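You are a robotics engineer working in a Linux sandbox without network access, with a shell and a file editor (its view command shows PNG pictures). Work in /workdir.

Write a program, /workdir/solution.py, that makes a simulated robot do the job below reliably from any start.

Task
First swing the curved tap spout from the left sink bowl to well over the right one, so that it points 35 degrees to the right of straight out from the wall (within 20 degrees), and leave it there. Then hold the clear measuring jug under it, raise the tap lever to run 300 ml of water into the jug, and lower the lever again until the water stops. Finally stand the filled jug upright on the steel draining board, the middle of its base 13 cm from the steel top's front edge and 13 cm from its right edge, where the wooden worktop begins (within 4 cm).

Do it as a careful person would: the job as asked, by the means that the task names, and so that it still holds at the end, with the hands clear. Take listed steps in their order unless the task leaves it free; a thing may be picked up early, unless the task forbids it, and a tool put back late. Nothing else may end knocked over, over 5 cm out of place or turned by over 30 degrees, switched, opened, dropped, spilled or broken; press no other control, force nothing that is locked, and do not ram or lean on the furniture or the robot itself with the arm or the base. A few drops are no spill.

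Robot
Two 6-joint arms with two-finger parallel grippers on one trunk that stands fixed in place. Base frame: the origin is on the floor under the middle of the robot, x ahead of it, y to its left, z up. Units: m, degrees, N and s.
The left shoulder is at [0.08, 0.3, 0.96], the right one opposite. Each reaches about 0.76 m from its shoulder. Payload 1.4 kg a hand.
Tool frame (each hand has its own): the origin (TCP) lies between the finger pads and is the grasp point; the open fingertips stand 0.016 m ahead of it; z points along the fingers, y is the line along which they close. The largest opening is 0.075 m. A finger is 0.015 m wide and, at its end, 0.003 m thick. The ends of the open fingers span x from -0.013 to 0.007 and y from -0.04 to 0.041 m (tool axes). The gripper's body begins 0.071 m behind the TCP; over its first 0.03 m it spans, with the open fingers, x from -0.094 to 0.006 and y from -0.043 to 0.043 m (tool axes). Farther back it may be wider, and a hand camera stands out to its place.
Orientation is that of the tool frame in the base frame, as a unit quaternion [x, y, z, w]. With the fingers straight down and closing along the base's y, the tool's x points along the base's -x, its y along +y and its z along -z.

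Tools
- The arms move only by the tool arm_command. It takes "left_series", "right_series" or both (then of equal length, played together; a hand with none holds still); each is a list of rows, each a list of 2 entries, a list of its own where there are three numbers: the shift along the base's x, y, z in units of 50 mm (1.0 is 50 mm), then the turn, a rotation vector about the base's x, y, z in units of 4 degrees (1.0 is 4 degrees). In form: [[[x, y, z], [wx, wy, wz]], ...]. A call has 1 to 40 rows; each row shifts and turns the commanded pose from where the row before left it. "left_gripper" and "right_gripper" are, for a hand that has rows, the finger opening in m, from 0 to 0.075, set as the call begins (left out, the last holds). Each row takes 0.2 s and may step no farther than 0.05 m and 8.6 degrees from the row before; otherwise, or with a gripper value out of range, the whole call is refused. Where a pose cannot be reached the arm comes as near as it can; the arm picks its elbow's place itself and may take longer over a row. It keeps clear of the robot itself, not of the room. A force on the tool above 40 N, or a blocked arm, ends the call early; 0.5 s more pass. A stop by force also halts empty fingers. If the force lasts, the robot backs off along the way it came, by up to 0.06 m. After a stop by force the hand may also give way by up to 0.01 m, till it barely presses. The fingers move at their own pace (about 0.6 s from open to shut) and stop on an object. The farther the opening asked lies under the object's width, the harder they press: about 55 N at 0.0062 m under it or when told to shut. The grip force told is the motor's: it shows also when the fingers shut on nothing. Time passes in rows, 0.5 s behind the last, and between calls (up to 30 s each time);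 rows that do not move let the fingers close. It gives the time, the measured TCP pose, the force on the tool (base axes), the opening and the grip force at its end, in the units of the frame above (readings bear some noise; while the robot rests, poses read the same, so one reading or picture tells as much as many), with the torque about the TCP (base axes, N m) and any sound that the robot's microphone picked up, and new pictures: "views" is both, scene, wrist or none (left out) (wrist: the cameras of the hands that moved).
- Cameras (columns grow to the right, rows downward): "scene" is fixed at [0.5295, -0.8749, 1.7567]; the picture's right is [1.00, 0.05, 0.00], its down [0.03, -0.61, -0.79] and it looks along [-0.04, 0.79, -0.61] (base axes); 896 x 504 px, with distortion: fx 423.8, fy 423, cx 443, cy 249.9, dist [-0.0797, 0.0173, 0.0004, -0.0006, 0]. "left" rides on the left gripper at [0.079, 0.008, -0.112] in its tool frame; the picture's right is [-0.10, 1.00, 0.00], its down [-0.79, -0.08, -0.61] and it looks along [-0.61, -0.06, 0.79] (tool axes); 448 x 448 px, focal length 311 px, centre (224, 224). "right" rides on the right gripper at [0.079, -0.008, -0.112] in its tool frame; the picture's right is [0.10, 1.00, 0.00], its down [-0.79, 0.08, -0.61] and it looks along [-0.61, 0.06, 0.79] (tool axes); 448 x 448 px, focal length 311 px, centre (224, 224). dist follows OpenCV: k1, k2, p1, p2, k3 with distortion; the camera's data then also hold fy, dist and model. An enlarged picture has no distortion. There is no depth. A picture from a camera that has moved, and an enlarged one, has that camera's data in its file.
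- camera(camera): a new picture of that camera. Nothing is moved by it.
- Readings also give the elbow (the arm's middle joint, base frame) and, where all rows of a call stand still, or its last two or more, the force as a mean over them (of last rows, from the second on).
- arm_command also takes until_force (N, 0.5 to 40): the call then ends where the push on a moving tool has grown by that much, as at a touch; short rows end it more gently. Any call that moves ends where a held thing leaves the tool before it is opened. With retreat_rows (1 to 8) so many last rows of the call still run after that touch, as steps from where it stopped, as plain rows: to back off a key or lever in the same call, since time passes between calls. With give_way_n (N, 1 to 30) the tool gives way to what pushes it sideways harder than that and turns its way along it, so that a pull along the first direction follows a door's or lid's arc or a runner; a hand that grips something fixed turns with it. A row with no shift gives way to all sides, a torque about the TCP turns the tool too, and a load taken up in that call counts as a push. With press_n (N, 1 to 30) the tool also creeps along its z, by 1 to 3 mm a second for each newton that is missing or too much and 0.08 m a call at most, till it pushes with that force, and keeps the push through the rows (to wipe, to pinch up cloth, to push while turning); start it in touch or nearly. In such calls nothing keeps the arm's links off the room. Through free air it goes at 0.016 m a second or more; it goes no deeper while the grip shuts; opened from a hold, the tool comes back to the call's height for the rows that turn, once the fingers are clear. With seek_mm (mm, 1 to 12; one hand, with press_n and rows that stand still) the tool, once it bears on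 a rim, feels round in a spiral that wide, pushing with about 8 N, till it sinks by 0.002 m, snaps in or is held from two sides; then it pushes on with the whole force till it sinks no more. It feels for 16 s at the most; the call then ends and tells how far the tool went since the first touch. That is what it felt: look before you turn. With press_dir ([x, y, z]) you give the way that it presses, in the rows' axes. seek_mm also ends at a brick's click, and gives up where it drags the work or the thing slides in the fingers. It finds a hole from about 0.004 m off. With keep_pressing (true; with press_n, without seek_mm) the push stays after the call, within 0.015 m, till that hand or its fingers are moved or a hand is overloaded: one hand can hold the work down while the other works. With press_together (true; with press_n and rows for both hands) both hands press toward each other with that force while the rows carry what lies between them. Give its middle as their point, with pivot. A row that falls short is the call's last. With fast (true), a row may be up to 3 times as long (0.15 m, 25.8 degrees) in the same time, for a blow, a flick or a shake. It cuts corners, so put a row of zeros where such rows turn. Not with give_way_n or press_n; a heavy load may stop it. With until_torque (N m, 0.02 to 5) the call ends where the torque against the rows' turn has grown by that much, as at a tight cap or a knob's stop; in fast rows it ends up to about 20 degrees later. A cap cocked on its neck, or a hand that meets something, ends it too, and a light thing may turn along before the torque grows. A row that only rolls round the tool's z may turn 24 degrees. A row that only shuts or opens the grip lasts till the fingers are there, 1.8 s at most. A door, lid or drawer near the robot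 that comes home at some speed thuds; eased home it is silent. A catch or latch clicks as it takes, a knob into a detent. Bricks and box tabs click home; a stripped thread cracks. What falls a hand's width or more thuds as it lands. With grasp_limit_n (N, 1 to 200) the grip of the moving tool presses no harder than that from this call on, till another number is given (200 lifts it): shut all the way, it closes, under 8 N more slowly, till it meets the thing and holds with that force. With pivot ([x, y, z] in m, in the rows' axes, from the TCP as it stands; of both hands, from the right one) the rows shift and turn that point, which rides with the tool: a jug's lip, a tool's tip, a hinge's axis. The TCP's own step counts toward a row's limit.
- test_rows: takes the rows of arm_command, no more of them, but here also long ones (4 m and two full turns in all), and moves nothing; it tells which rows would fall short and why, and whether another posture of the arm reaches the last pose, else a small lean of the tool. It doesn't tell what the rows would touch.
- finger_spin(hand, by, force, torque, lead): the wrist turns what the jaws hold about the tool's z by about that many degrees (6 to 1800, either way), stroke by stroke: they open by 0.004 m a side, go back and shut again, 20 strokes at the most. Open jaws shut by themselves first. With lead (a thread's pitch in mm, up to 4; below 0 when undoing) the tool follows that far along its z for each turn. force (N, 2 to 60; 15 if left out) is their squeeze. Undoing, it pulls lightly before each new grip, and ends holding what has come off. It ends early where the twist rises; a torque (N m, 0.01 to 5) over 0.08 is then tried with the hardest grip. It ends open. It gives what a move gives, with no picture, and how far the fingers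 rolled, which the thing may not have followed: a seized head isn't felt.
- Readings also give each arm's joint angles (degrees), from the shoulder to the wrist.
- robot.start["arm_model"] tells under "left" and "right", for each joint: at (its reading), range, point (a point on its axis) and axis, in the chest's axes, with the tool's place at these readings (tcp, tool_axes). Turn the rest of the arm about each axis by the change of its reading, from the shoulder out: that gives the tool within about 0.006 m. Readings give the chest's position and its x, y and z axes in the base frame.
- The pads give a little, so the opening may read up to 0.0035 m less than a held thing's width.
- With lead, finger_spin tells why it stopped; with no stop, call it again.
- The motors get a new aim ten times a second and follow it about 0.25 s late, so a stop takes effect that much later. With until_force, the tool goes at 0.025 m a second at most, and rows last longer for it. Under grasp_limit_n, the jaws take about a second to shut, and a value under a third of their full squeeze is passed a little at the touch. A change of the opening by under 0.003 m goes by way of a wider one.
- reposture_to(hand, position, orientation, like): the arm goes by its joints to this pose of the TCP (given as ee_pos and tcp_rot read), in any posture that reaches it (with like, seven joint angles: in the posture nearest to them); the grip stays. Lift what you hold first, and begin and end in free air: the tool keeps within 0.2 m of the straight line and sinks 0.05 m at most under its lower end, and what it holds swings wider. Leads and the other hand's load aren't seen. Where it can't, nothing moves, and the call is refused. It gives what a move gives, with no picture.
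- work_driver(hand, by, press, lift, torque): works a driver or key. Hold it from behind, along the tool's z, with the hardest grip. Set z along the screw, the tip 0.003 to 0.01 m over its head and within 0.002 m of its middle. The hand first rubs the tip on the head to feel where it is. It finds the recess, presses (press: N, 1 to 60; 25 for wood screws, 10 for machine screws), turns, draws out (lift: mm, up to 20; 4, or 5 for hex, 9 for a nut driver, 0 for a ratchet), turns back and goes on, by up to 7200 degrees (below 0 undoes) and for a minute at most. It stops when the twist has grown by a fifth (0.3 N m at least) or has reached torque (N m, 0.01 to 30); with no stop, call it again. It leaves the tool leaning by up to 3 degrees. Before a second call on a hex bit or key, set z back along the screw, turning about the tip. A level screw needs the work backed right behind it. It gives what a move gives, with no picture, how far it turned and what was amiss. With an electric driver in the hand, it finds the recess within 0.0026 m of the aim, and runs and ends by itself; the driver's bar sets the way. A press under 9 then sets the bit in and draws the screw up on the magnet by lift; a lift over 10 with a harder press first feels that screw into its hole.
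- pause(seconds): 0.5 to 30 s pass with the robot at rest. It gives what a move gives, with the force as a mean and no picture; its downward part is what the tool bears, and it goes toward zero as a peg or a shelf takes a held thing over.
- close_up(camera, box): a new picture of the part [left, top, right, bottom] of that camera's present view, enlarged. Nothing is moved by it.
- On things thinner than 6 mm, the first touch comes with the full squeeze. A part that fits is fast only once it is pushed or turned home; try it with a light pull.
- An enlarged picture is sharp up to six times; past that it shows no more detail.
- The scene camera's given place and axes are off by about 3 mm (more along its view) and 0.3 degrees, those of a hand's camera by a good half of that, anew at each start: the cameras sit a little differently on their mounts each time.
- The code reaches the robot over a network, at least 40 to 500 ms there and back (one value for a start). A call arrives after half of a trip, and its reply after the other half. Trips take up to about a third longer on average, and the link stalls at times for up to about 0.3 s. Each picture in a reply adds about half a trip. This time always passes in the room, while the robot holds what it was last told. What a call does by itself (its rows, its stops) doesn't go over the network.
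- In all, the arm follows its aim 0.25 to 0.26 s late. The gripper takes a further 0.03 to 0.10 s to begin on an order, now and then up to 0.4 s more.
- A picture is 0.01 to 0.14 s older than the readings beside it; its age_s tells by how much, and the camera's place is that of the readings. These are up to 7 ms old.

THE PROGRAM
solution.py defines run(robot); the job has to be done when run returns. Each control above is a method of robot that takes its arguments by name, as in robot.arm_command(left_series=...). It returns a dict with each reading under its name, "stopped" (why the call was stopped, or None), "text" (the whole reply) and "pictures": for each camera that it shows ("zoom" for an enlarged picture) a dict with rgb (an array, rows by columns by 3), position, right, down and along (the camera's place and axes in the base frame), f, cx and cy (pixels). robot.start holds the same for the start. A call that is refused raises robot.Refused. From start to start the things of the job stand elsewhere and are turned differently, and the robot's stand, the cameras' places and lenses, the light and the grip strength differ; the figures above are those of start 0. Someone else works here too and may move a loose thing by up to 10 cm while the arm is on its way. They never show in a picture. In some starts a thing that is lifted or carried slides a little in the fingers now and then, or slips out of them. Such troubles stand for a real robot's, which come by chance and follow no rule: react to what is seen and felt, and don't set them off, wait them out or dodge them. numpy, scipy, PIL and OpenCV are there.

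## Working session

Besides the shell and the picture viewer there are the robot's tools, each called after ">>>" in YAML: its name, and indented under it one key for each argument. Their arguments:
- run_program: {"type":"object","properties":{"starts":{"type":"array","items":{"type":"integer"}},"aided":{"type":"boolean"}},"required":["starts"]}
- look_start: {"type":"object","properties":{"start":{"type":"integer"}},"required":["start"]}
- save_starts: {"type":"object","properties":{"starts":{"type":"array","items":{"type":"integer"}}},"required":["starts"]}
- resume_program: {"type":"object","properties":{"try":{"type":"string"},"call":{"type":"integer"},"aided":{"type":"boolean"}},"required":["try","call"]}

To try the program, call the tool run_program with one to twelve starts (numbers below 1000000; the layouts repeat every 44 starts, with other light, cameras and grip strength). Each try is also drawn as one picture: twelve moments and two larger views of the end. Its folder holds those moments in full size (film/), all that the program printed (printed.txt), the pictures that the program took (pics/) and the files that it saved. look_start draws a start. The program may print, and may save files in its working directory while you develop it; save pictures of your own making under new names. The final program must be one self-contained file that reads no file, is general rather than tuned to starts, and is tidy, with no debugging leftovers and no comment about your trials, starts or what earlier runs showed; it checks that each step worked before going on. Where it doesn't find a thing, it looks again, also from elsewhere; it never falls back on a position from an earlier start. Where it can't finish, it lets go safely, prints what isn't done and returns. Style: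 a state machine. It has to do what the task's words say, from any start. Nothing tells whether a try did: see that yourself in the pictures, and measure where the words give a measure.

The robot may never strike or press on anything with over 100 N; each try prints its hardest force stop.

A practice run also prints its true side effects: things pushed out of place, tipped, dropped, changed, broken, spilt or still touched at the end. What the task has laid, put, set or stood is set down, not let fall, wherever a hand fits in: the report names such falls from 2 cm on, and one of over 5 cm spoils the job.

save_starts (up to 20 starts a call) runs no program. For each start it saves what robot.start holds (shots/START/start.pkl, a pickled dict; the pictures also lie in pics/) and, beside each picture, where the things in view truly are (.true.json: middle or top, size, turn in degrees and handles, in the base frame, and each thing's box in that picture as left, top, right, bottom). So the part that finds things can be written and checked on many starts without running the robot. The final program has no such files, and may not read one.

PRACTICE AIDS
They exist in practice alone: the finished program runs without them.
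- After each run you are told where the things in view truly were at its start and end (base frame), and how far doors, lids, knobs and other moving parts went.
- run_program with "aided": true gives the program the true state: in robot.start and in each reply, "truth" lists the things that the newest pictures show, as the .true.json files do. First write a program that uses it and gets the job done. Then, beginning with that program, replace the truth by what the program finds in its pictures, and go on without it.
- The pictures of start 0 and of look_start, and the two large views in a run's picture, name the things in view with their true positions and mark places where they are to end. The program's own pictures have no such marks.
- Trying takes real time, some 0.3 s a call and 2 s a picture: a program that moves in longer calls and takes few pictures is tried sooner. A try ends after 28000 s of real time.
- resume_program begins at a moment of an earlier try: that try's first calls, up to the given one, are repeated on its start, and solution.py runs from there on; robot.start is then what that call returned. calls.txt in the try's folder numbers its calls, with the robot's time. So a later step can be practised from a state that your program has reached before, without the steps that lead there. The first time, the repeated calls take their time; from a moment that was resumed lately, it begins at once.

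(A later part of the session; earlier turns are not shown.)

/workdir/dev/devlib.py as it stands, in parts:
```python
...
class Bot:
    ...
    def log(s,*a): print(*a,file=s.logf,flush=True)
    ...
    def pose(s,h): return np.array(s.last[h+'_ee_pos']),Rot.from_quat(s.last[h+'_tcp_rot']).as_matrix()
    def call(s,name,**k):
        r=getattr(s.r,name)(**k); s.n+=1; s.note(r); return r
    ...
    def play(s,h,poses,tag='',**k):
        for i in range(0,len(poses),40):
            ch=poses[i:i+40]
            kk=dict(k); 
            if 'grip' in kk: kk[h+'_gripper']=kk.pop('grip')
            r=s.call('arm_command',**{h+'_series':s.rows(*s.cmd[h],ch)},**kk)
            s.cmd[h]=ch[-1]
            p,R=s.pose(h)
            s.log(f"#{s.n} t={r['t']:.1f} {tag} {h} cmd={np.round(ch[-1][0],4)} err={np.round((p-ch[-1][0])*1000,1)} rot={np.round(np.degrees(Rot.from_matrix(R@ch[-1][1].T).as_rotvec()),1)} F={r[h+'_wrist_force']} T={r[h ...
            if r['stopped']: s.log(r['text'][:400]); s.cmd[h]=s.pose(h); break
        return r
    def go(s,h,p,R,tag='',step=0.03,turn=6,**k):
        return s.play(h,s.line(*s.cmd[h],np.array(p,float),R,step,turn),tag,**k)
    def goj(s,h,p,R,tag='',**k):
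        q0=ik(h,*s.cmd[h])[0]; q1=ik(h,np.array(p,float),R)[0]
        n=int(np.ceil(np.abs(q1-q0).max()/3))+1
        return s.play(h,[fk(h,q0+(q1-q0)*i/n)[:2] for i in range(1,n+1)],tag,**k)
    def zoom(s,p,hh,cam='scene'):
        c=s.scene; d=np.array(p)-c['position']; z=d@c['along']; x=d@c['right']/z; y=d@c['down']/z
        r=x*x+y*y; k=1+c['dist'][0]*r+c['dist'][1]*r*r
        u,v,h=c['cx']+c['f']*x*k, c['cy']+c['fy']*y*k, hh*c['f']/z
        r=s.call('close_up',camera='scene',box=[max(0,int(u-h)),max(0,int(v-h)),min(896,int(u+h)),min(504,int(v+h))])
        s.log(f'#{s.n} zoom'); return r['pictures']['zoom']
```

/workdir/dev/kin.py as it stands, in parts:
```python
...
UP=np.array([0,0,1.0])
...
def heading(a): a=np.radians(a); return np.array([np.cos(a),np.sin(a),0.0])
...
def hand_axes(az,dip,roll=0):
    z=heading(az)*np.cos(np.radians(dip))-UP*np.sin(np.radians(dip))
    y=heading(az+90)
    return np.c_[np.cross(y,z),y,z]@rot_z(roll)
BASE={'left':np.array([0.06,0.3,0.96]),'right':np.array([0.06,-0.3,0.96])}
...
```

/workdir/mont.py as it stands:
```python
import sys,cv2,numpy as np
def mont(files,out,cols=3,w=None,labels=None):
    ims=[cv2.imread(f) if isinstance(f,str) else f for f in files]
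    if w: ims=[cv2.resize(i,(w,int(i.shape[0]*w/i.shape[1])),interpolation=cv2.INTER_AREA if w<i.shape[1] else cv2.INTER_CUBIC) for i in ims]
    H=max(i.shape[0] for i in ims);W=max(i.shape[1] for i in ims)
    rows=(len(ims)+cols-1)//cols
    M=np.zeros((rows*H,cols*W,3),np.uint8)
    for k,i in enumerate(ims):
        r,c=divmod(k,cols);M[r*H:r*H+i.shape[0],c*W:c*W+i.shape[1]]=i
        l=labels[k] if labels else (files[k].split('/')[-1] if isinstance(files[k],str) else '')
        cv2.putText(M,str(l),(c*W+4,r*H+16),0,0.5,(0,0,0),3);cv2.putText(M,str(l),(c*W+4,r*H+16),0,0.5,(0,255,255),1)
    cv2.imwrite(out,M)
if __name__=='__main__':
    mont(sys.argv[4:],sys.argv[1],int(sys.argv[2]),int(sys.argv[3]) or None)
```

```bash
cd /workdir/runs/007_start17; cut -c1-260 log.txt | head -24; ls pics | grep png | tr '\n' ' '
```

```text
#1 t=0.9 up left cmd=[0.3061 0.3    1.0929] err=[ -0.3  -0.2 -59.9] rot=[0. 0. 0.] F=[-2.0, -0.2, -0.2] T=[-0.01, -0.07, 0.0] gap=0.0749 gf=0.0 q=[0.3, 4.8, 0.0, 87.4, 87.6, 90.3, -0.3] stop=None {'left hand out of reach, approached as far as the arm can': 'ro
#2 t=9.6 prespout left cmd=[0.589  0.2455 1.1342] err=[ -0.5   1.8 -54.9] rot=[-0.1 -0.4  0.1] F=[-0.5, 0.6, 0.6] T=[0.01, 0.06, -0.01] gap=0.0749 gf=0.0 q=[5.6, 7.7, 0.0, 113.8, -26.4, 89.9, 0.0] stop=None {"left joints allow a turn about the tool's z of": [1
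#3 t=11.4 prespout left cmd=[0.592  0.2384 1.1613] err=[ -0.2   0.5 -56.1] rot=[-0.1 -0.2  0.1] F=[4.0, 1.0, 1.8] T=[0.0, 0.14, -0.03] gap=0.0749 gf=0.1 q=[6.5, 8.3, 0.0, 117.4, -40.9, 90.1, 0.1] stop=None {"left joints allow a turn about the tool's z of": [11
#4 t=12.4 zero left cmd=[0.592  0.2384 1.1613] err=[ -0.3  -0.  -56.2] rot=[-0.1 -0.3  0.1] F=[1.1, 0.5, 1.9] T=[0.0, 0.05, -0.04] gap=0.0749 gf=0.0 q=[6.6, 8.3, 0.0, 117.5, -41.1, 90.1, 0.1] stop=None {"left joints allow a turn about the tool's z of": [110.0,
#5 t=13.3 zero left cmd=[0.592  0.2384 1.1613] err=[ -0.3  -0.  -56.3] rot=[-0.1 -0.3  0.1] F=[0.0, 1.2, 1.7] T=[0.02, 0.08, 0.0] gap=0.0749 gf=0.1 q=[6.6, 8.3, 0.0, 117.5, -41.1, 90.1, 0.1] stop=None {"left joints allow a turn about the tool's z of": [110.0, 
#6 t=15.2 in left cmd=[0.7009 0.2259 1.1709] err=[ -2.8   1.8 -57. ] rot=[-0.2 -0.8  0.2] F=[-10.1, 1.9, -1.3] T=[0.02, -0.08, 0.04] gap=0.0749 gf=0.1 q=[6.5, 30.1, 0.0, 86.2, -32.1, 90.1, 0.1] stop=None {"left joints allow a turn about the tool's z of": [110.
#7 zoom
#8 t=17.2 swing left cmd=[0.6681 0.1598 1.1713] err=[  3.7  -0.3 -67.2] rot=[-0.1  0.7 -0.2] F=[6.9, -1.5, -0.9] T=[-0.05, 0.02, -0.08] gap=0.0749 gf=0.0 q=[13.7, 27.8, 0.0, 93.1, -37.8, 92.9, -0.1] stop=None {"left joints allow a turn about the tool's z of": 
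-45.0
#9 t=18.9 swing left cmd=[0.6532 0.1125 1.1717] err=[  2.3   0.6 -60.1] rot=[-0.2  0.  -0.1] F=[-1.0, 0.8, 0.0] T=[-0.01, 0.02, 0.01] gap=0.0749 gf=0.0 q=[18.3, 27.4, 0.0, 95.2, -42.6, 93.1, -0.3] stop=None {"left joints allow a turn about the tool's z of": [1
-45.0
#10 t=20.6 swing left cmd=[0.6554 0.064  1.1722] err=[ -1.3   2.5 -60.9] rot=[-0.3  0.2  0.2] F=[-6.7, 3.3, 0.6] T=[-0.04, 0.03, 0.01] gap=0.0749 gf=0.1 q=[22.3, 31.1, 0.0, 91.9, -45.4, 93.2, -0.4] stop=None {"left joints allow a turn about the tool's z of": [
-45.0
#11 t=22.4 swing left cmd=[0.6744 0.02   1.1726] err=[ -0.8   3.2 -57.1] rot=[-0.6 -0.5  0.1] F=[-9.0, 4.9, 0.1] T=[-0.06, -0.02, 0.04] gap=0.0749 gf=0.0 q=[25.0, 39.5, 0.0, 80.6, -45.8, 92.8, -0.4] stop=None {"left joints allow a turn about the tool's z of": 
-45.0
#12 zoom
#13 t=23.5 off left cmd=[0.6843 0.044  1.1726] err=[ -1.   -3.  -56.1] rot=[-0.1 -0.8  0. ] F=[-4.5, 1.4, -0.4] T=[0.0, -0.08, 0.05] gap=0.0749 gf=0.0 q=[22.6, 39.9, 0.0, 79.9, -45.6, 90.2, -0.3] stop=None {"left joints allow a turn about the tool's z of": [11
#14 t=25.0 back left cmd=[0.5859 0.0843 1.1441] err=[  2.3  -0.2 -67. ] rot=[0.5 0.3 0.1] F=[6.0, -3.1, -0.5] T=[0.09, 0.08, 0.03] gap=0.0749 gf=0.1 q=[22.2, 22.3, 0.0, 116.4, -63.3, 90.0, -0.3] stop=None {"left joints allow a turn about the tool's z of": [110
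-45.0
#15 t=28.8 prelever left cmd=[0.5991 0.2166 1.0718] err=[ -0.1  -0.9 -68.7] rot=[ 0.1  0.5 -0.3] F=[-2.8, -0.3, -4.1] T=[-0.06, -0.11, -0.02] gap=0.0749 gf=0.0 q=[8.8, 16.6, 0.0, 111.3, -22.5, 89.7, -0.1] stop=None {"left joints allow a turn about the tool's z
#16 t=30.6 prelever left cmd=[0.7327 0.1959 1.0355] err=[ -0.8  -1.8 -55. ] rot=[-0.2 -1.  -0.4] F=[-12.8, 1.5, -0.7] T=[-0.01, -0.1, 0.04] gap=0.0352 gf=0.1 q=[8.9, 46.8, 0.0, 70.5, -13.3, 89.7, 0.0] stop=None {"left joints allow a turn about the tool's z of"
#17 zoom
#18 t=31.7 up right cmd=[ 0.238  -0.4644  1.1149] err=[ -0.5   0.1 -79.1] rot=[ 0.1  0.1 -0. ] F=[-0.8, 1.9, -2.1] T=[-0.01, 0.01, 0.01] gap=0.0751 gf=0.0 q=[-36.2, 1.3, 0.0, 90.5, 87.5, 90.4, -36.9] stop=None {'right hand out of reach, approached as far as th
#19 t=38.8 pre0 right cmd=[ 0.3992 -0.418   1.1089] err=[ -0.2  -3.2 -78.4] rot=[-0.1  0.4 -0.3] F=[1.9, -0.1, 3.0] T=[0.04, 0.15, -0.11] gap=0.0751 gf=0.1 q=[-31.2, -23.3, 0.0, 136.9, -0.2, 61.2, -11.9] stop=None {"right joints allow a turn about the tool's z
000_left.png 000_right.png 000_scene.png 002_left.png 002_scene.png 003_left.png 003_scene.png 006_left.png 007_zoom.png 008_left.png 010_left.png 011_left.png 012_left.png 014_zoom.png 016_left.png 016_scene.png 017_left.png 018_left.png 020_zoom.png 022_right.png 024_right.png 024_scene.png 025_zoom.png 
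```

```bash
cd /workdir/runs/007_start17; sed -n 1,2p log.txt | cut -c200-900; tail -28 log.txt | head -27| cut -c1-250; python3 ../../mont.py ../../v/a.png 3 448 pics/006_left.png pics/017_left.png pics/018_left.png pics/022_right.png pics/024_right.png pics/025_zoom.png
```

```text
eft hand out of reach, approached as far as the arm can': 'row 1 (row 1: joint 4 at its end (1 is at the shoulder); short by 0.021 m and 0.0 degrees)', "left joints allow a turn about the tool's z of": [120.0, -120.0]}
op=None {"left joints allow a turn about the tool's z of": [110.0, -110.0]}
#15 t=28.8 prelever left cmd=[0.5991 0.2166 1.0718] err=[ -0.1  -0.9 -68.7] rot=[ 0.1  0.5 -0.3] F=[-2.8, -0.3, -4.1] T=[-0.06, -0.11, -0.02] gap=0.0749 gf=0.0 q=[8.8, 16.6, 0.0, 111.3, -22.5, 89.7, -0.1] stop=None {"left joints allow a turn about th
#16 t=30.6 prelever left cmd=[0.7327 0.1959 1.0355] err=[ -0.8  -1.8 -55. ] rot=[-0.2 -1.  -0.4] F=[-12.8, 1.5, -0.7] T=[-0.01, -0.1, 0.04] gap=0.0352 gf=0.1 q=[8.9, 46.8, 0.0, 70.5, -13.3, 89.7, 0.0] stop=None {"left joints allow a turn about the to
#17 zoom
#18 t=31.7 up right cmd=[ 0.238  -0.4644  1.1149] err=[ -0.5   0.1 -79.1] rot=[ 0.1  0.1 -0. ] F=[-0.8, 1.9, -2.1] T=[-0.01, 0.01, 0.01] gap=0.0751 gf=0.0 q=[-36.2, 1.3, 0.0, 90.5, 87.5, 90.4, -36.9] stop=None {'right hand out of reach, approached as
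#19 t=38.8 pre0 right cmd=[ 0.3992 -0.418   1.1089] err=[ -0.2  -3.2 -78.4] rot=[-0.1  0.4 -0.3] F=[1.9, -0.1, 3.0] T=[0.04, 0.15, -0.11] gap=0.0751 gf=0.1 q=[-31.2, -23.3, 0.0, 136.9, -0.2, 61.2, -11.9] stop=None {"right joints allow a turn about th
#20 t=40.1 pre right cmd=[ 0.3992 -0.418   1.0289] err=[  0.6  -3.3 -74. ] rot=[-0.5 -0.4 -0.1] F=[-0.6, 0.1, 4.1] T=[0.04, 0.13, -0.04] gap=0.0751 gf=0.0 q=[-31.3, -15.5, 0.0, 151.3, -23.3, 61.0, -11.9] stop=None {"right joints allow a turn about th
#21 zoom
t: 40.1
left_ee_pos: [0.7323, 0.1945, 0.9808]
left_tcp_rot: [0.063, 0.785, -0.05, 0.614]
left_wrist_force: [-6.7, 0.5, 0.8]
left_wrist_torque: [0.0, -0.07, -0.01]
left_finger_gap: 0.0352
left_finger_force: 0.1
left_joint angles: [8.8, 46.9, 0.0, 70.4, -13.3, 89.7, 0.0]
left_elbow: [0.2691, 0.2661, 1.142]
right_ee_pos: [0.3998, -0.4213, 0.9549]
right_tcp_rot: [-0.002, 0.817, -0.004, 0.576]
right_wrist_force: [-0.6, 0.1, 4.1]
right_wrist_torque: [0.04, 0.13, -0.04]
right_finger_gap: 0.0751
right_finger_force: 0.0
right_joint angles: [-31.3, -15.5, 0.0, 151.3, -23.3, 61.0, -11.9]
right_elbow: [0.0192, -0.2732, 1.2139]
right joints allow a turn about the tool's z of: [130.0, -110.0]
chest position: [0.0, 0.0, 0.96]
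chest axes: [[1.0, 0.0, 0.0], [0.0, 1.0, 0.0], [0.0, 0.0, 1.0]]
```

View /workdir/v/a.png

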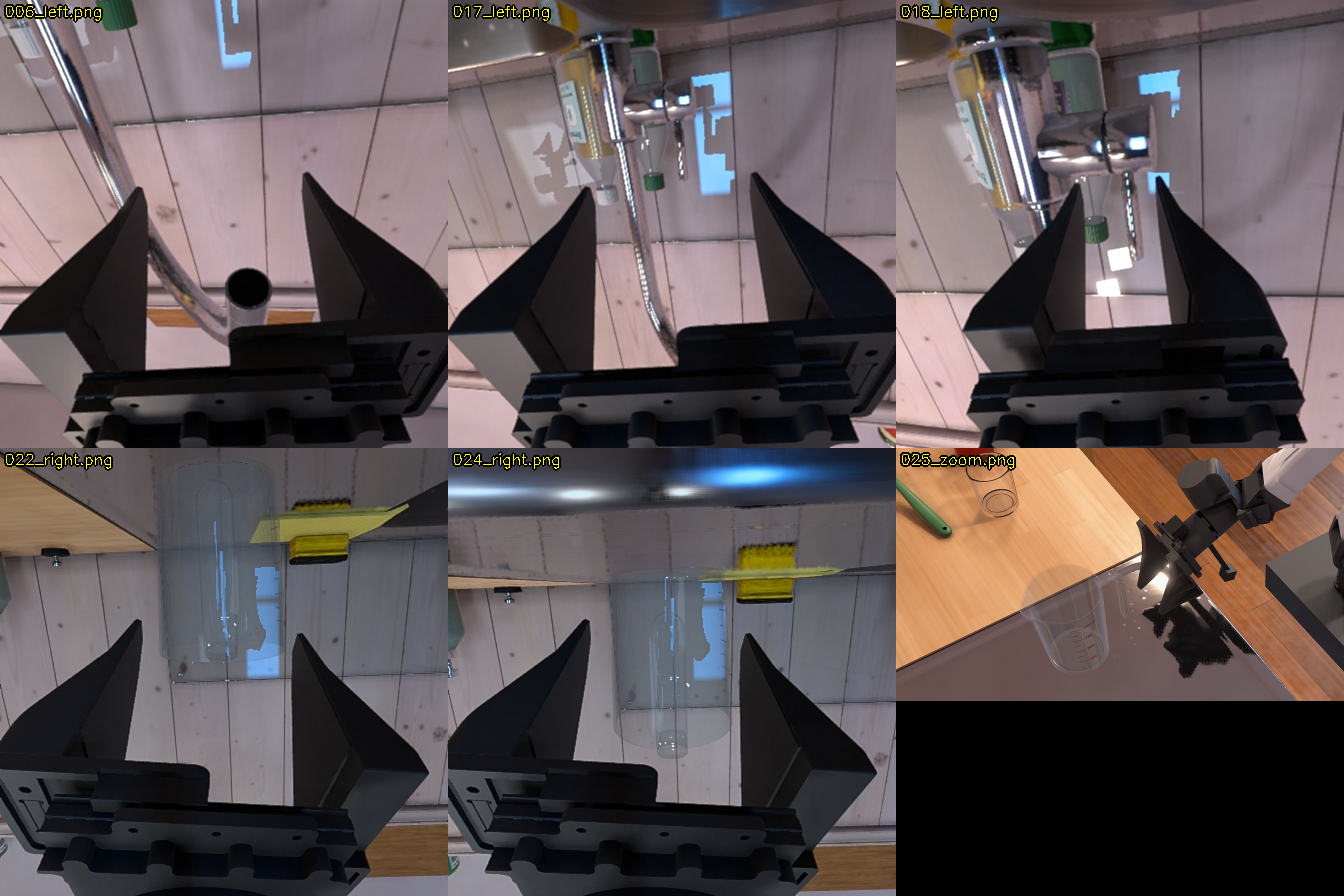

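```bash
cd /workdir; python3 - <<'E'
s=open('dev/devlib.py').read()
s=s.replace("""if not a.startswith(('left_','right_','chest')) and""","""if not a.startswith(('left_','right_','chest')) and 'allow a turn' not in a and""")
s=s.replace("if r['stopped']: s.log","if r['stopped'] or any('out of reach' in a for a in r): s.log")
s=s.replace("n=int(np.ceil(np.abs(q1-q0).max()/3))+1","n=int(np.ceil(max(np.abs(q1-q0).max()/4,np.linalg.norm(p-s.cmd[h][0])/0.03,np.degrees(Rot.from_matrix(R@s.cmd[h][1].T).magnitude())/6)))+1")
s=s.replace("""q={r[h+'_joint angles']} ""","")
open('dev/devlib.py','w').write(s)
E
cat > dev/exp1.py <<'E'
import sys; sys.path.insert(0,'/workdir/dev')
from devlib import *
def run(robot):
    b=Bot(robot); P=np.array(b.truth['tap spout']['pivot'])*[1,1,0]
    out=lambda a,r=0.14,z=1.17:P+r*heading(180+a)+z*UP
    def azof(h,p): d=p-BASE[h]; return np.degrees(np.arctan2(d[1],d[0]))
    p=out(-45); R=hand_axes(azof('left',p),-5)
    b.goj('left',p-0.1*R[:,2],R,'prespout',views='wrist')
    b.go('left',p+0.01*R[:,2],R,'in',step=0.02,views='wrist'); b.zoom(p,0.2)
    for a0,a1 in((-45,-25),(-25,-5),(-5,15),(15,35)):
        ps=[]
        for a in np.linspace(a0,a1,6)[1:]:
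            p=out(a); R=hand_axes(azof('left',p),-5-10*(a+45)/80); ps.append((p+0.01*R[:,2]-0.026*R[:,1]*min(1,(a+45)/20),R))
        b.play('left',ps,'swing',views='wrist'); b.log(b.truth['tap spout']['now'])
    b.zoom(p,0.2)
    b.go('left',p+0.01*R[:,2],R,'off'); b.go('left',p-0.1*R[:,2],R,'back',views='wrist'); b.log(b.truth['tap spout']['now'])
    lv=P+[0,0.059,1.02]; RL=R=hand_axes(azof('left',lv),15)
    b.goj('left',lv-0.2*R[:,2],R,'prelever',views='wrist')
    b.go('left',lv-0.06*R[:,2],R,'prelever',views='wrist',grip=0.035); b.zoom(lv,0.15)
    j=b.truth['measuring jug']; hd=np.array(j['handles'][0]); hd[2]=1.005; R=hand_axes(j['yaw']+180,20)
    b.goj('right',hd-0.07*R[:,2],R,'pre',views='wrist')
    b.go('right',hd+0.008*R[:,2],R,'in',step=0.02,views='wrist'); b.zoom(hd,0.15)
    b.play('right',[b.cmd['right']],'shut',grip=0.0,views='wrist'); b.log(b.truth['measuring jug'])
    b.go('right',b.cmd['right'][0]+[0,0,0.035],R,'lift',step=0.015,views='wrist'); b.log(b.truth['measuring jug']); b.zoom(hd,0.15)
    o=out(b.truth['tap spout']['now'],z=1.03); R=hand_axes(azof('right',o),20)
    p=o-0.087*heading(azof('right',o))
    b.go('right',p,R,'carry',step=0.02,views='wrist'); b.log(b.truth['measuring jug']); b.zoom(o,0.2)
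    r=b.call('pause',seconds=2); b.log(r['right_wrist_force'],r['right_wrist_torque'])
    b.go('left',lv+0.005*RL[:,2],RL,'lever in',step=0.015,views='wrist'); b.zoom(lv,0.15)
    b.log(b.truth)
E
cp dev/exp1.py solution.py
```

```text
(no output)
```

>>> run_program:
  starts: [17]
  aided: true

```text
start 17: the program ran to its end; ended at 44 s after 24 calls; force stops 0; side effects: jug is still touched; picture: runs/008_start17/film.png
truly, at the start (base frame, m): tap spout middle [0.753, 0.164, 1.173], turned to -45.0 degrees (shut 35.0, open -45.0); measuring jug middle [0.545, -0.418, 0.969], turned 180.0 degrees; steel draining board top [0.515, -0.37, 0.897], turned -90.0 degrees; power button middle [0.331, -0.564, 0.79], slid to -0.0 (shut 0.0, open 0.002)
truly, at the end (base frame, m): tap spout middle [0.744, 0.103, 1.173], turned to 28.1 degrees (shut 35.0, open -45.0); measuring jug middle [0.656, 0.035, 0.981], turned -156.0 degrees; steel draining board top [0.515, -0.37, 0.897], turned -90.0 degrees; tap lever middle [0.79, 0.187, 1.007], turned to 0.0 degrees (shut 0.0, open 32.0); tap mixer knob middle [0.79, 0.193, 0.96], turned to 0.0 degrees (shut 0.0, open 60.0); bottle cap middle [0.895, 0.124, 1.064], turned -52.0 degrees; dish soap bottle middle [0.895, 0.124, 0.984], turned -52.0 degrees; bottle cap middle [0.863, 0.064, 1.07], turned -43.0 degrees; dish soap bottle middle [0.863, 0.064, 0.987], turned -43.0 degrees; sponge cloth middle [0.797, -0.271, 0.899]; scouring sponge middle [0.857, -0.247, 0.924]
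truly, parts that move: tap spout turns from 35 (shut) to -45 (open) degrees: -45 at the start, -45 to 28.1 on the way, 28.1 at the end; power button slides from 0 (shut) to 2 (open) mm: -0 at the start, -0 to -0 on the way, -0 at the end; tap lever turns from 0 (shut) to 32 (open) degrees: 0 at the start, 0 to 0 on the way, 0 at the end; tap mixer knob turns from 0 (shut) to 60 (open) degrees: 0 at the start, 0 to 0 on the way, 0 at the end
```

```bash
cd /workdir/runs/008_start17; cut -c1-300 log.txt; ls pics | grep png | tr '\n' ' '
```

```text
#1 t=6.7 prespout left cmd=[0.592  0.2384 1.1613] err=[-0.3  1.8  3.4] rot=[-0.1 -0.3  0.1] F=[2.1, -0.8, 0.6] T=[0.02, 0.01, 0.03] gap=0.0749 gf=0.1 stop=None 
#2 t=8.6 in left cmd=[0.7009 0.2259 1.1709] err=[-2.7  1.5  5.6] rot=[-0.2 -0.7  0. ] F=[-12.5, 1.4, -4.3] T=[0.01, -0.11, 0.02] gap=0.0749 gf=0.1 stop=None 
#3 zoom
#4 t=10.6 swing left cmd=[0.6681 0.1598 1.1713] err=[ 3.3  7.6 -6.6] rot=[0.  1.2 2.1] F=[2.9, 0.1, 2.6] T=[0.04, 0.12, 0.05] gap=0.0749 gf=0.1 stop=None 
-27.7
#5 t=12.3 swing left cmd=[0.6532 0.1125 1.1717] err=[ 2.3  5.8 -4. ] rot=[0.  0.9 1.4] F=[6.4, -0.6, 0.8] T=[-0.02, 0.05, 0.04] gap=0.0749 gf=0.0 stop=None 
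-8.2
#6 t=14.0 swing left cmd=[0.6554 0.064  1.1722] err=[-0.5  6.7 -0.7] rot=[-0.   0.7  1.1] F=[-8.8, 6.2, -2.6] T=[-0.09, -0.02, -0.06] gap=0.0749 gf=0.1 stop=None 
10.8
#7 t=15.8 swing left cmd=[0.6744 0.02   1.1726] err=[-0.1  9.2  1.6] rot=[-0.3  0.4  1.2] F=[-6.9, 3.7, -1.9] T=[-0.09, -0.01, -0.02] gap=0.0749 gf=0.1 stop=None 
28.1
#8 zoom
#9 t=16.9 off left cmd=[0.6843 0.044  1.1726] err=[-2.2 -0.6  3.9] rot=[ 0.2 -0.2  0. ] F=[-9.2, 2.9, -2.5] T=[0.0, -0.04, 0.04] gap=0.0749 gf=0.0 stop=None 
#10 t=18.4 back left cmd=[0.5859 0.0843 1.1441] err=[ 5.2 -2.8 -4.1] rot=[0.5 0.7 0.1] F=[8.1, -3.6, 1.4] T=[0.03, 0.09, 0.01] gap=0.0749 gf=0.1 stop=None 
28.1
#11 t=21.6 prelever left cmd=[0.5991 0.2166 1.0718] err=[-0.6  0.  -7.6] rot=[ 0.2  0.7 -0.2] F=[-4.5, -0.6, -3.7] T=[0.0, -0.16, 0.04] gap=0.0749 gf=0.0 stop=None 
#12 t=23.3 prelever left cmd=[0.7327 0.1959 1.0355] err=[-2.5 -1.5  5.6] rot=[-0.1 -0.6 -0.2] F=[-13.7, 2.8, -3.0] T=[0.0, -0.04, 0.03] gap=0.0349 gf=0.0 stop=None 
#13 zoom
#14 t=29.1 pre right cmd=[ 0.3992 -0.418   1.0289] err=[-0.7 -2.7 -1.2] rot=[-0.2  0.8 -0.5] F=[3.2, -2.6, 1.7] T=[0.01, 0.09, 0.02] gap=0.0751 gf=0.1 stop=None 
#15 t=30.6 in right cmd=[ 0.4725 -0.418   1.0023] err=[-5.3  1.8 -3.3] rot=[0.1 0.5 0.1] F=[-3.0, -0.7, -0.3] T=[0.01, 0.04, 0.09] gap=0.0751 gf=0.1 stop=None 
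#16 zoom
#17 t=32.2 shut right cmd=[ 0.4725 -0.418   1.0023] err=[-4.8  2.1 -2.9] rot=[-0.1  0.4  0.2] F=[-4.4, 1.5, 0.1] T=[-0.07, -0.03, 0.01] gap=0.0206 gf=55.6 stop=None 
{'name': 'measuring jug', 'centre': [0.547, -0.422, 0.974], 'size': [0.173, 0.12, 0.145], 'yaw': 174.0, 'tilt': 7, 'foot_top_z': [0.892, 1.056], 'handles': [[0.467, -0.413, 0.978]]}
#18 t=33.6 lift right cmd=[ 0.4725 -0.418   1.0373] err=[ -6.7   1.6 -23.2] rot=[ 1.5  3.9 -0.1] F=[-1.7, 1.2, -6.6] T=[-0.11, 0.01, 0.06] gap=0.0206 gf=54.8 stop=None 
{'name': 'measuring jug', 'centre': [0.543, -0.421, 0.983], 'size': [0.173, 0.12, 0.145], 'yaw': 173.0, 'tilt': 7, 'foot_top_z': [0.901, 1.065], 'handles': [[0.464, -0.412, 0.993]]}
#19 zoom
#20 t=39.1 carry right cmd=[0.5918 0.0175 1.03  ] err=[ -8.   -6.5 -18. ] rot=[-1.4  2.6 -0.1] F=[-6.1, -4.5, -3.1] T=[-0.02, 0.07, 0.04] gap=0.0207 gf=54.8 stop=None 
{'name': 'measuring jug', 'centre': [0.656, 0.034, 0.981], 'size': [0.173, 0.12, 0.145], 'yaw': -156.0, 'tilt': 4, 'foot_top_z': [0.903, 1.059], 'handles': [[0.583, 0.001, 0.99]]}
#21 zoom
[-4.9, -2.4, -1.8] [-0.02, 0.04, 0.07]
#23 t=43.7 lever in left cmd=[0.7948 0.1863 1.0187] err=[-14.1   2.4   9.9] rot=[-0.  -0.7 -0.1] F=[-3.2, 0.4, 0.2] T=[-0.01, -0.06, 0.03] gap=0.0349 gf=0.0 stop=None {'left hand out of reach, approached as far as the arm can': 'row 5 (row 5: the arm is stretched; short by 0.014 m and 0.0 degrees)'}
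t: 43.7
left_ee_pos: [0.7807, 0.1887, 1.0286]
left_tcp_rot: [0.062, 0.787, -0.047, 0.612]
left_wrist_force: [-3.2, 0.4, 0.2]
left_wrist_torque: [-0.01, -0.06, 0.03]
left_finger_gap: 0.0349
left_finger_force: 0.0
left_joint angles: [8.8, 69.5, 0.0, 16.1, 18.6, 89.9, -0.1]
left_elbow: [0.3218, 0.26, 1.0511]
left hand out of reach, approached as far as the arm can: row 5 (row 5: the arm is stretched;
#24 zoom
{'tap spout': {'name': 'tap spout', 'centre': [0.744, 0.103, 1.173], 'handles': [[0.685, 0.072, 1.234]], 'moves': 'turns', 'axis': [0.0, 0.0, 1.0], 'pivot': [0.79, 0.128, 0.99], 'now': 28.1, 'shut_open': [35.0, -45.0]}, 'measuring jug': {'name': 'measuring jug', 'centre': [0.656, 0.035, 0.981], 'siz
000_left.png 000_right.png 000_scene.png 001_left.png 003_left.png 004_zoom.png 005_left.png 006_left.png 008_left.png 009_left.png 010_zoom.png 012_left.png 014_left.png 015_left.png 016_zoom.png 018_right.png 020_right.png 021_zoom.png 022_right.png 023_right.png 024_zoom.png 025_right.png 027_zoom.png 029_left.png 030_zoom.png 
```

```bash
cd /workdir/runs/008_start17; python3 ../../mont.py ../../v/a.png 2 800 pics/010_zoom.png pics/021_zoom.png pics/024_zoom.png pics/027_zoom.png;  python3 ../../mont.py ../../v/b.png 3 448 pics/003_left.png pics/018_right.png pics/020_right.png pics/022_right.png pics/025_right.png pics/029_left.png
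```

```text
(no output)
```

View /workdir/v/a.png

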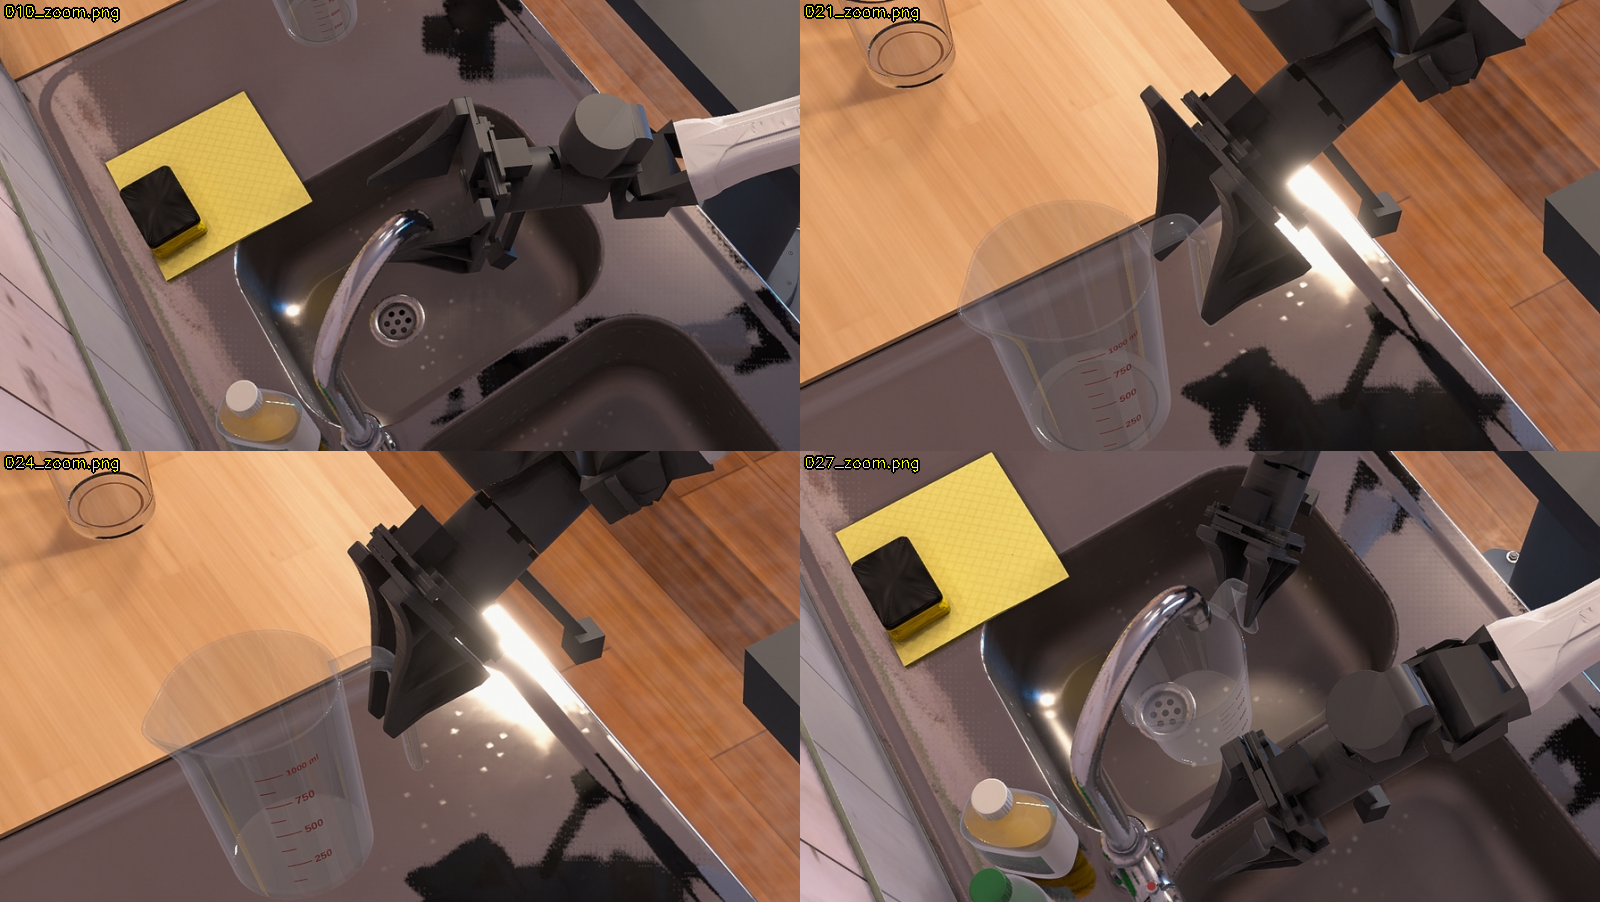

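View /workdir/v/b.png

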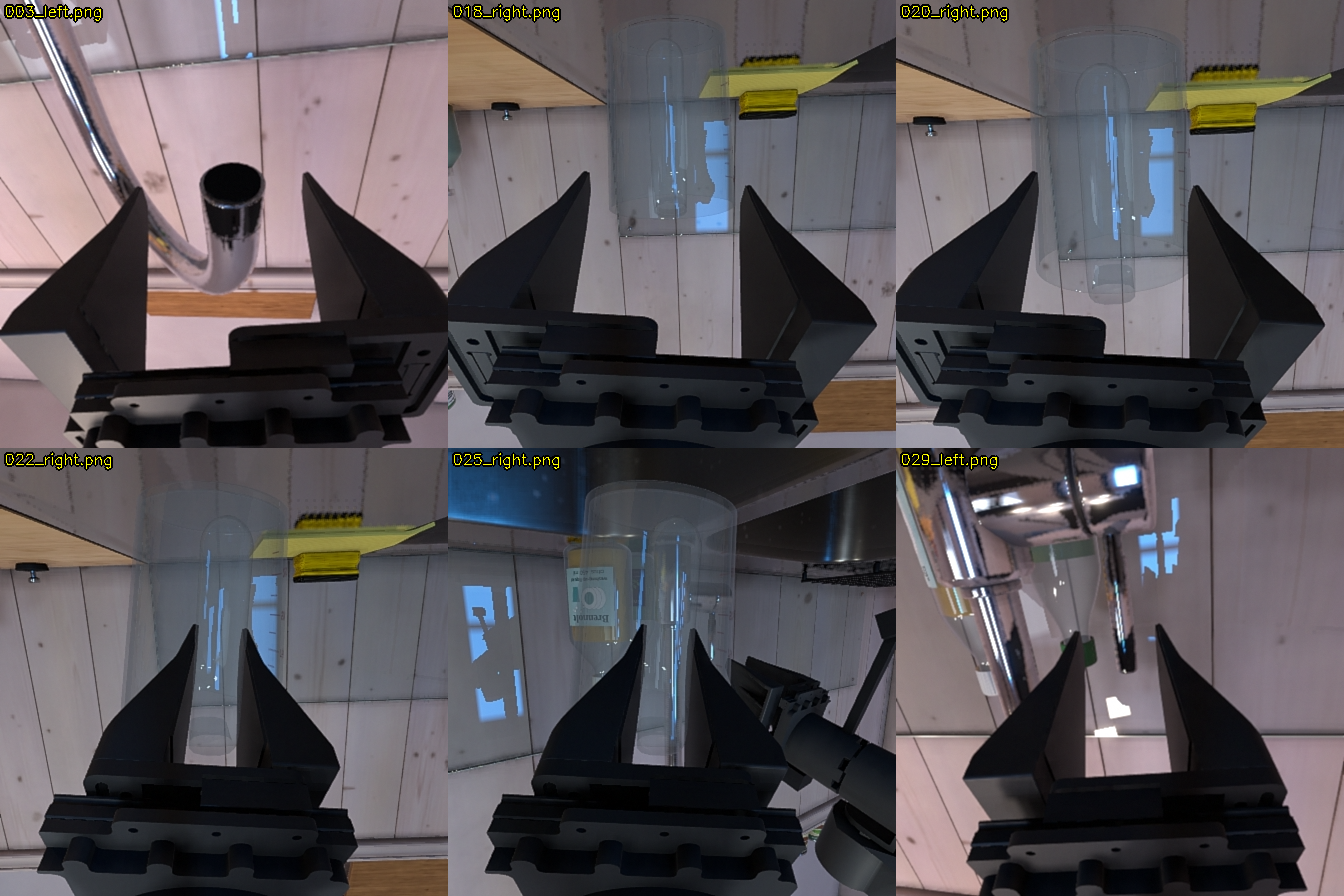

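```bash
cd /workdir; cat > solution.py <<'E'
import sys; sys.path.insert(0,'/workdir/dev')
from devlib import *
def run(robot):
    b=Bot.__new__(Bot); b.r=robot; b.logf=open('log.txt','w'); b.n=0; b.truth={}
    b.last=robot.pause(seconds=0.5); b.cmd={h:b.pose(h) for h in BASE}
    b.scene=robot.camera(camera='scene')['pictures']['scene']
    P=np.array([0.79,0.128,0])
    def azof(h,p): d=p-BASE[h]; return np.degrees(np.arctan2(d[1],d[0]))
    lv=P+[0,0.059,1.015]; R=hand_axes(azof('left',lv),2)
    b.go('left',lv-0.03*R[:,2],R,'back')
    b.go('left',lv+0.005*R[:,2],R,'in',step=0.01,views='wrist')
    b.play('left',[b.cmd['left']],'cage',grip=0.014,views='wrist')
    p0=b.cmd['left'][0]
    def tr(): b.log({k:{a:c for a,c in v.items() if a not in('handles','size','axis','pivot','moves','shut_open','box')} for k,v in b.truth.items() if 'tap' in k or 'jug' in k or 'water' in k})
    for dy in (0.008,0.016,0.024):
        r=b.go('left',p0+[0,dy,0],R,'open',step=0.01,views='wrist'); tr()
        b.call('camera',camera='right')
    b.zoom([0.667,0.06,1.03],0.15)
    r=b.go('left',p0+[0,-0.01,0],R,'shut',step=0.02,views='wrist'); tr(); b.log(r['text'])
    b.call('camera',camera='right'); b.zoom([0.667,0.06,0.98],0.11)
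    b.call('close_up',camera='right',box=[110,0,330,220])
    r=b.call('pause',seconds=2); b.log(r['text']); tr()
E
```

```text
(no output)
```

>>> resume_program:
  try: "008_start17"
  call: 24
  aided: true

```text
start 17: the program ran to its end; ended at 57 s after 17 calls; force stops 0; side effects: tap lever is still touched; jug is still touched; picture: runs/009_start17/film.png
truly, at the start (base frame, m): tap spout middle [0.753, 0.164, 1.173], turned to -45.0 degrees (shut 35.0, open -45.0); measuring jug middle [0.545, -0.418, 0.969], turned 180.0 degrees; steel draining board top [0.515, -0.37, 0.897], turned -90.0 degrees; power button middle [0.331, -0.564, 0.79], slid to -0.0 (shut 0.0, open 0.002)
truly, at the end (base frame, m): tap spout middle [0.744, 0.103, 1.173], turned to 28.4 degrees (shut 35.0, open -45.0); measuring jug middle [0.655, 0.036, 0.981], turned -153.0 degrees; steel draining board top [0.515, -0.37, 0.897], turned -90.0 degrees; tap lever middle [0.79, 0.187, 1.007], turned to 0.0 degrees (shut 0.0, open 32.0); tap mixer knob middle [0.79, 0.193, 0.96], turned to -0.1 degrees (shut 0.0, open 60.0); dish soap bottle middle [0.895, 0.124, 0.984], turned -52.0 degrees; bottle cap middle [0.895, 0.124, 1.064], turned -52.0 degrees; dish soap bottle middle [0.863, 0.064, 0.987], turned -43.0 degrees; bottle cap middle [0.863, 0.064, 1.07], turned -43.0 degrees; sponge cloth middle [0.797, -0.271, 0.899]; scouring sponge middle [0.857, -0.247, 0.924]
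truly, parts that move: tap spout turns from 35 (shut) to -45 (open) degrees: -45 at the start, -45 to 28.4 on the way, 28.4 at the end; power button slides from 0 (shut) to 2 (open) mm: -0 at the start, -0 to -0 on the way, -0 at the end; tap lever turns from 0 (shut) to 32 (open) degrees: 0 at the start, 0 to 0 on the way, 0 at the end; tap mixer knob turns from 0 (shut) to 60 (open) degrees: 0 at the start, -0.1 to 0.1 on the way, -0.1 at the end
```

```bash
cd /workdir/runs/009*; pwd; grep -v "^left_\|^chest\|allow a turn" log.txt | cut -c1-700 ; ls pics | grep png | tr '\n' ' '
```

```text
/workdir/runs/009_start17
#1 t=45.9 back left cmd=[0.7604 0.1916 1.016 ] err=[  0.   -1.  -22.8] rot=[ 0.3  3.  -0.2] F=[13.6, -2.8, -1.5] T=[0.08, 0.11, -0.04] gap=0.0351 gf=0.2 stop=None 
#2 t=47.3 in left cmd=[0.7949 0.1862 1.0148] err=[-1.9  0.8 -2.4] rot=[ 0.1  0.9 -0.1] F=[-16.7, 2.2, -0.4] T=[0.03, -0.13, -0.02] gap=0.0351 gf=0.2 stop=None 
#3 t=48.4 cage left cmd=[0.7949 0.1862 1.0148] err=[-1.9  2.3 -1.9] rot=[0.  0.9 0.1] F=[-9.1, 1.7, -1.7] T=[0.02, -0.03, 0.06] gap=0.0142 gf=0.0 stop=None 
#4 t=49.4 open left cmd=[0.7949 0.1942 1.0148] err=[-1.2 -2.4 -2. ] rot=[-0.   0.8 -0.4] F=[-8.5, 0.6, -0.7] T=[0.01, -0.08, 0.04] gap=0.0142 gf=0.0 stop=None 
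{'tap spout': {'name': 'tap spout', 'centre': [0.744, 0.103, 1.173], 'now': 28.4}, 'measuring jug': {'name': 'measuring jug', 'centre': [0.655, 0.036, 0.981], 'yaw': -153.0, 'tilt': 5, 'foot_top_z': [0.902, 1.06]}, 'tap lever': {'name': 'tap lever', 'centre': [0.79, 0.187, 1.007], 'now': 0.0}, 'tap mixer knob': {'name': 'tap mixer knob', 'centre': [0.79, 0.193, 0.96], 'now': 0.0}}
#6 t=50.5 open left cmd=[0.7949 0.2022 1.0148] err=[-1.1 -9.3 -1.8] rot=[-0.   0.9 -1.3] F=[-4.4, -0.8, -0.2] T=[0.05, -0.04, 0.06] gap=0.0143 gf=0.7 stop=None 
{'tap spout': {'name': 'tap spout', 'centre': [0.744, 0.103, 1.173], 'now': 28.4}, 'measuring jug': {'name': 'measuring jug', 'centre': [0.655, 0.036, 0.981], 'yaw': -153.0, 'tilt': 5, 'foot_top_z': [0.902, 1.061]}, 'tap lever': {'name': 'tap lever', 'centre': [0.79, 0.187, 1.007], 'now': 0.0}, 'tap mixer knob': {'name': 'tap mixer knob', 'centre': [0.79, 0.193, 0.96], 'now': 0.0}}
#8 t=51.7 open left cmd=[0.7949 0.2102 1.0148] err=[ -1.1 -16.3  -2.1] rot=[-0.1  0.9 -2.5] F=[2.2, -2.1, 0.3] T=[0.09, 0.04, 0.02] gap=0.0142 gf=0.7 stop=None 
{'tap spout': {'name': 'tap spout', 'centre': [0.744, 0.103, 1.173], 'now': 28.4}, 'measuring jug': {'name': 'measuring jug', 'centre': [0.655, 0.036, 0.981], 'yaw': -153.0, 'tilt': 5, 'foot_top_z': [0.902, 1.061]}, 'tap lever': {'name': 'tap lever', 'centre': [0.79, 0.187, 1.007], 'now': 0.0}, 'tap mixer knob': {'name': 'tap mixer knob', 'centre': [0.79, 0.193, 0.96], 'now': 0.0}}
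#10 zoom
#11 t=53.3 shut left cmd=[0.7949 0.1762 1.0148] err=[1.1 7.3 0.6] rot=[-0.1  0.8  0.7] F=[-12.0, 2.9, -1.0] T=[-0.07, -0.08, -0.05] gap=0.014 gf=0.2 stop=None 
{'tap spout': {'name': 'tap spout', 'centre': [0.744, 0.103, 1.173], 'now': 28.4}, 'measuring jug': {'name': 'measuring jug', 'centre': [0.655, 0.036, 0.981], 'yaw': -153.0, 'tilt': 5, 'foot_top_z': [0.902, 1.061]}, 'tap lever': {'name': 'tap lever', 'centre': [0.79, 0.187, 1.007], 'now': 0.0}, 'tap mixer knob': {'name': 'tap mixer knob', 'centre': [0.79, 0.193, 0.96], 'now': -0.1}}
t: 53.3
right_ee_pos: [0.5847, 0.0105, 1.013]
right_tcp_rot: [-0.221, 0.805, 0.147, 0.531]
right_wrist_force: [-3.7, -2.9, -2.3]
right_wrist_torque: [-0.03, 0.05, -0.02]
right_finger_gap: 0.0205
right_finger_force: 55.5
right_joint angles: [30.5, 31.2, 0.0, 81.3, 0.7, 89.7, 0.0]
right_elbow: [0.1952, -0.2203, 1.1872]
#13 zoom
t: 56.8
right_ee_pos: [0.5847, 0.0106, 1.013]
right_tcp_rot: [-0.222, 0.804, 0.147, 0.531]
right_wrist_force: [-4.1, -2.8, -2.2]
right_mean force: [-3.98, -2.63, -2.51]
right_wrist_torque: [-0.05, 0.05, -0.01]
right_finger_gap: 0.0205
right_finger_force: 55.2
right_joint angles: [30.5, 31.2, 0.0, 81.3, 0.7, 89.7, 0.0]
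right_elbow: [0.1952, -0.2203, 1.1872]
{'tap spout': {'name': 'tap spout', 'centre': [0.744, 0.103, 1.173], 'now': 28.4}, 'measuring jug': {'name': 'measuring jug', 'centre': [0.655, 0.036, 0.981], 'yaw': -153.0, 'tilt': 5, 'foot_top_z': [0.902, 1.061]}, 'tap lever': {'name': 'tap lever', 'centre': [0.79, 0.187, 1.007], 'now': 0.0}, 'tap mixer knob': {'name': 'tap mixer knob', 'centre': [0.79, 0.193, 0.96], 'now': -0.1}}
030_zoom.png 033_scene.png 035_left.png 036_left.png 037_left.png 038_right.png 039_left.png 041_right.png 042_left.png 043_right.png 044_zoom.png 045_left.png 046_right.png 047_zoom.png 048_zoom.png 
```

```bash
cd /workdir; python3 - <<'E'
s=open('solution.py').read()
s=s.replace("for dy in (0.008,0.016,0.024):","for dy in (0.024,0.03,0.036,0.042,0.048,0.054):")
s=s.replace("p0+[0,-0.01,0]","p0+[0,-0.04,0]")
s=s.replace("def tr(): b.log(","def tr(): b.log([(k,v.get('now',v.get('tilt')),[a for a in v if a not in('name','centre','now','yaw','tilt','foot_top_z','handles','size','axis','pivot','moves','shut_open','box')]) for k,v in b.truth.items() if 'tap' in k or 'jug' in k or 'water' in k])\n    def tr0(): b.log(")
s=s.replace("r=b.go('left',p0+[0,dy,0],R,'open',step=0.01,views='wrist'); tr()","r=b.go('left',p0+[0,dy,0],R,'open',step=0.01,views='wrist'); tr()")
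open('solution.py','w').write(s)
E
```

```text
(no output)
```

>>> resume_program:
  try: "008_start17"
  call: 24
  aided: true

```text
start 17: the program ran to its end; ended at 61 s after 23 calls; force stops 0; side effects: tap lever is still touched; jug is still touched; picture: runs/010_start17/film.png
truly, at the start (base frame, m): tap spout middle [0.753, 0.164, 1.173], turned to -45.0 degrees (shut 35.0, open -45.0); measuring jug middle [0.545, -0.418, 0.969], turned 180.0 degrees; steel draining board top [0.515, -0.37, 0.897], turned -90.0 degrees; power button middle [0.331, -0.564, 0.79], slid to -0.0 (shut 0.0, open 0.002)
truly, at the end (base frame, m): tap spout middle [0.744, 0.103, 1.173], turned to 28.4 degrees (shut 35.0, open -45.0); measuring jug middle [0.655, 0.037, 0.981], turned -153.0 degrees; steel draining board top [0.515, -0.37, 0.897], turned -90.0 degrees; tap lever middle [0.792, 0.187, 1.007], turned to -0.0 degrees (shut 0.0, open 32.0); tap mixer knob middle [0.79, 0.193, 0.96], turned to -2.5 degrees (shut 0.0, open 60.0); dish soap bottle middle [0.895, 0.124, 0.984], turned -52.0 degrees; bottle cap middle [0.895, 0.124, 1.064], turned -52.0 degrees; dish soap bottle middle [0.863, 0.064, 0.987], turned -43.0 degrees; bottle cap middle [0.863, 0.064, 1.07], turned -43.0 degrees; sponge cloth middle [0.797, -0.271, 0.899]; scouring sponge middle [0.857, -0.247, 0.924]
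truly, parts that move: tap spout turns from 35 (shut) to -45 (open) degrees: -45 at the start, -45 to 28.4 on the way, 28.4 at the end; power button slides from 0 (shut) to 2 (open) mm: -0 at the start, -0 to -0 on the way, -0 at the end; tap lever turns from 0 (shut) to 32 (open) degrees: 0 at the start, 0 to 0.1 on the way, -0 at the end; tap mixer knob turns from 0 (shut) to 60 (open) degrees: 0 at the start, -2.5 to 0.2 on the way, -2.5 at the end
```

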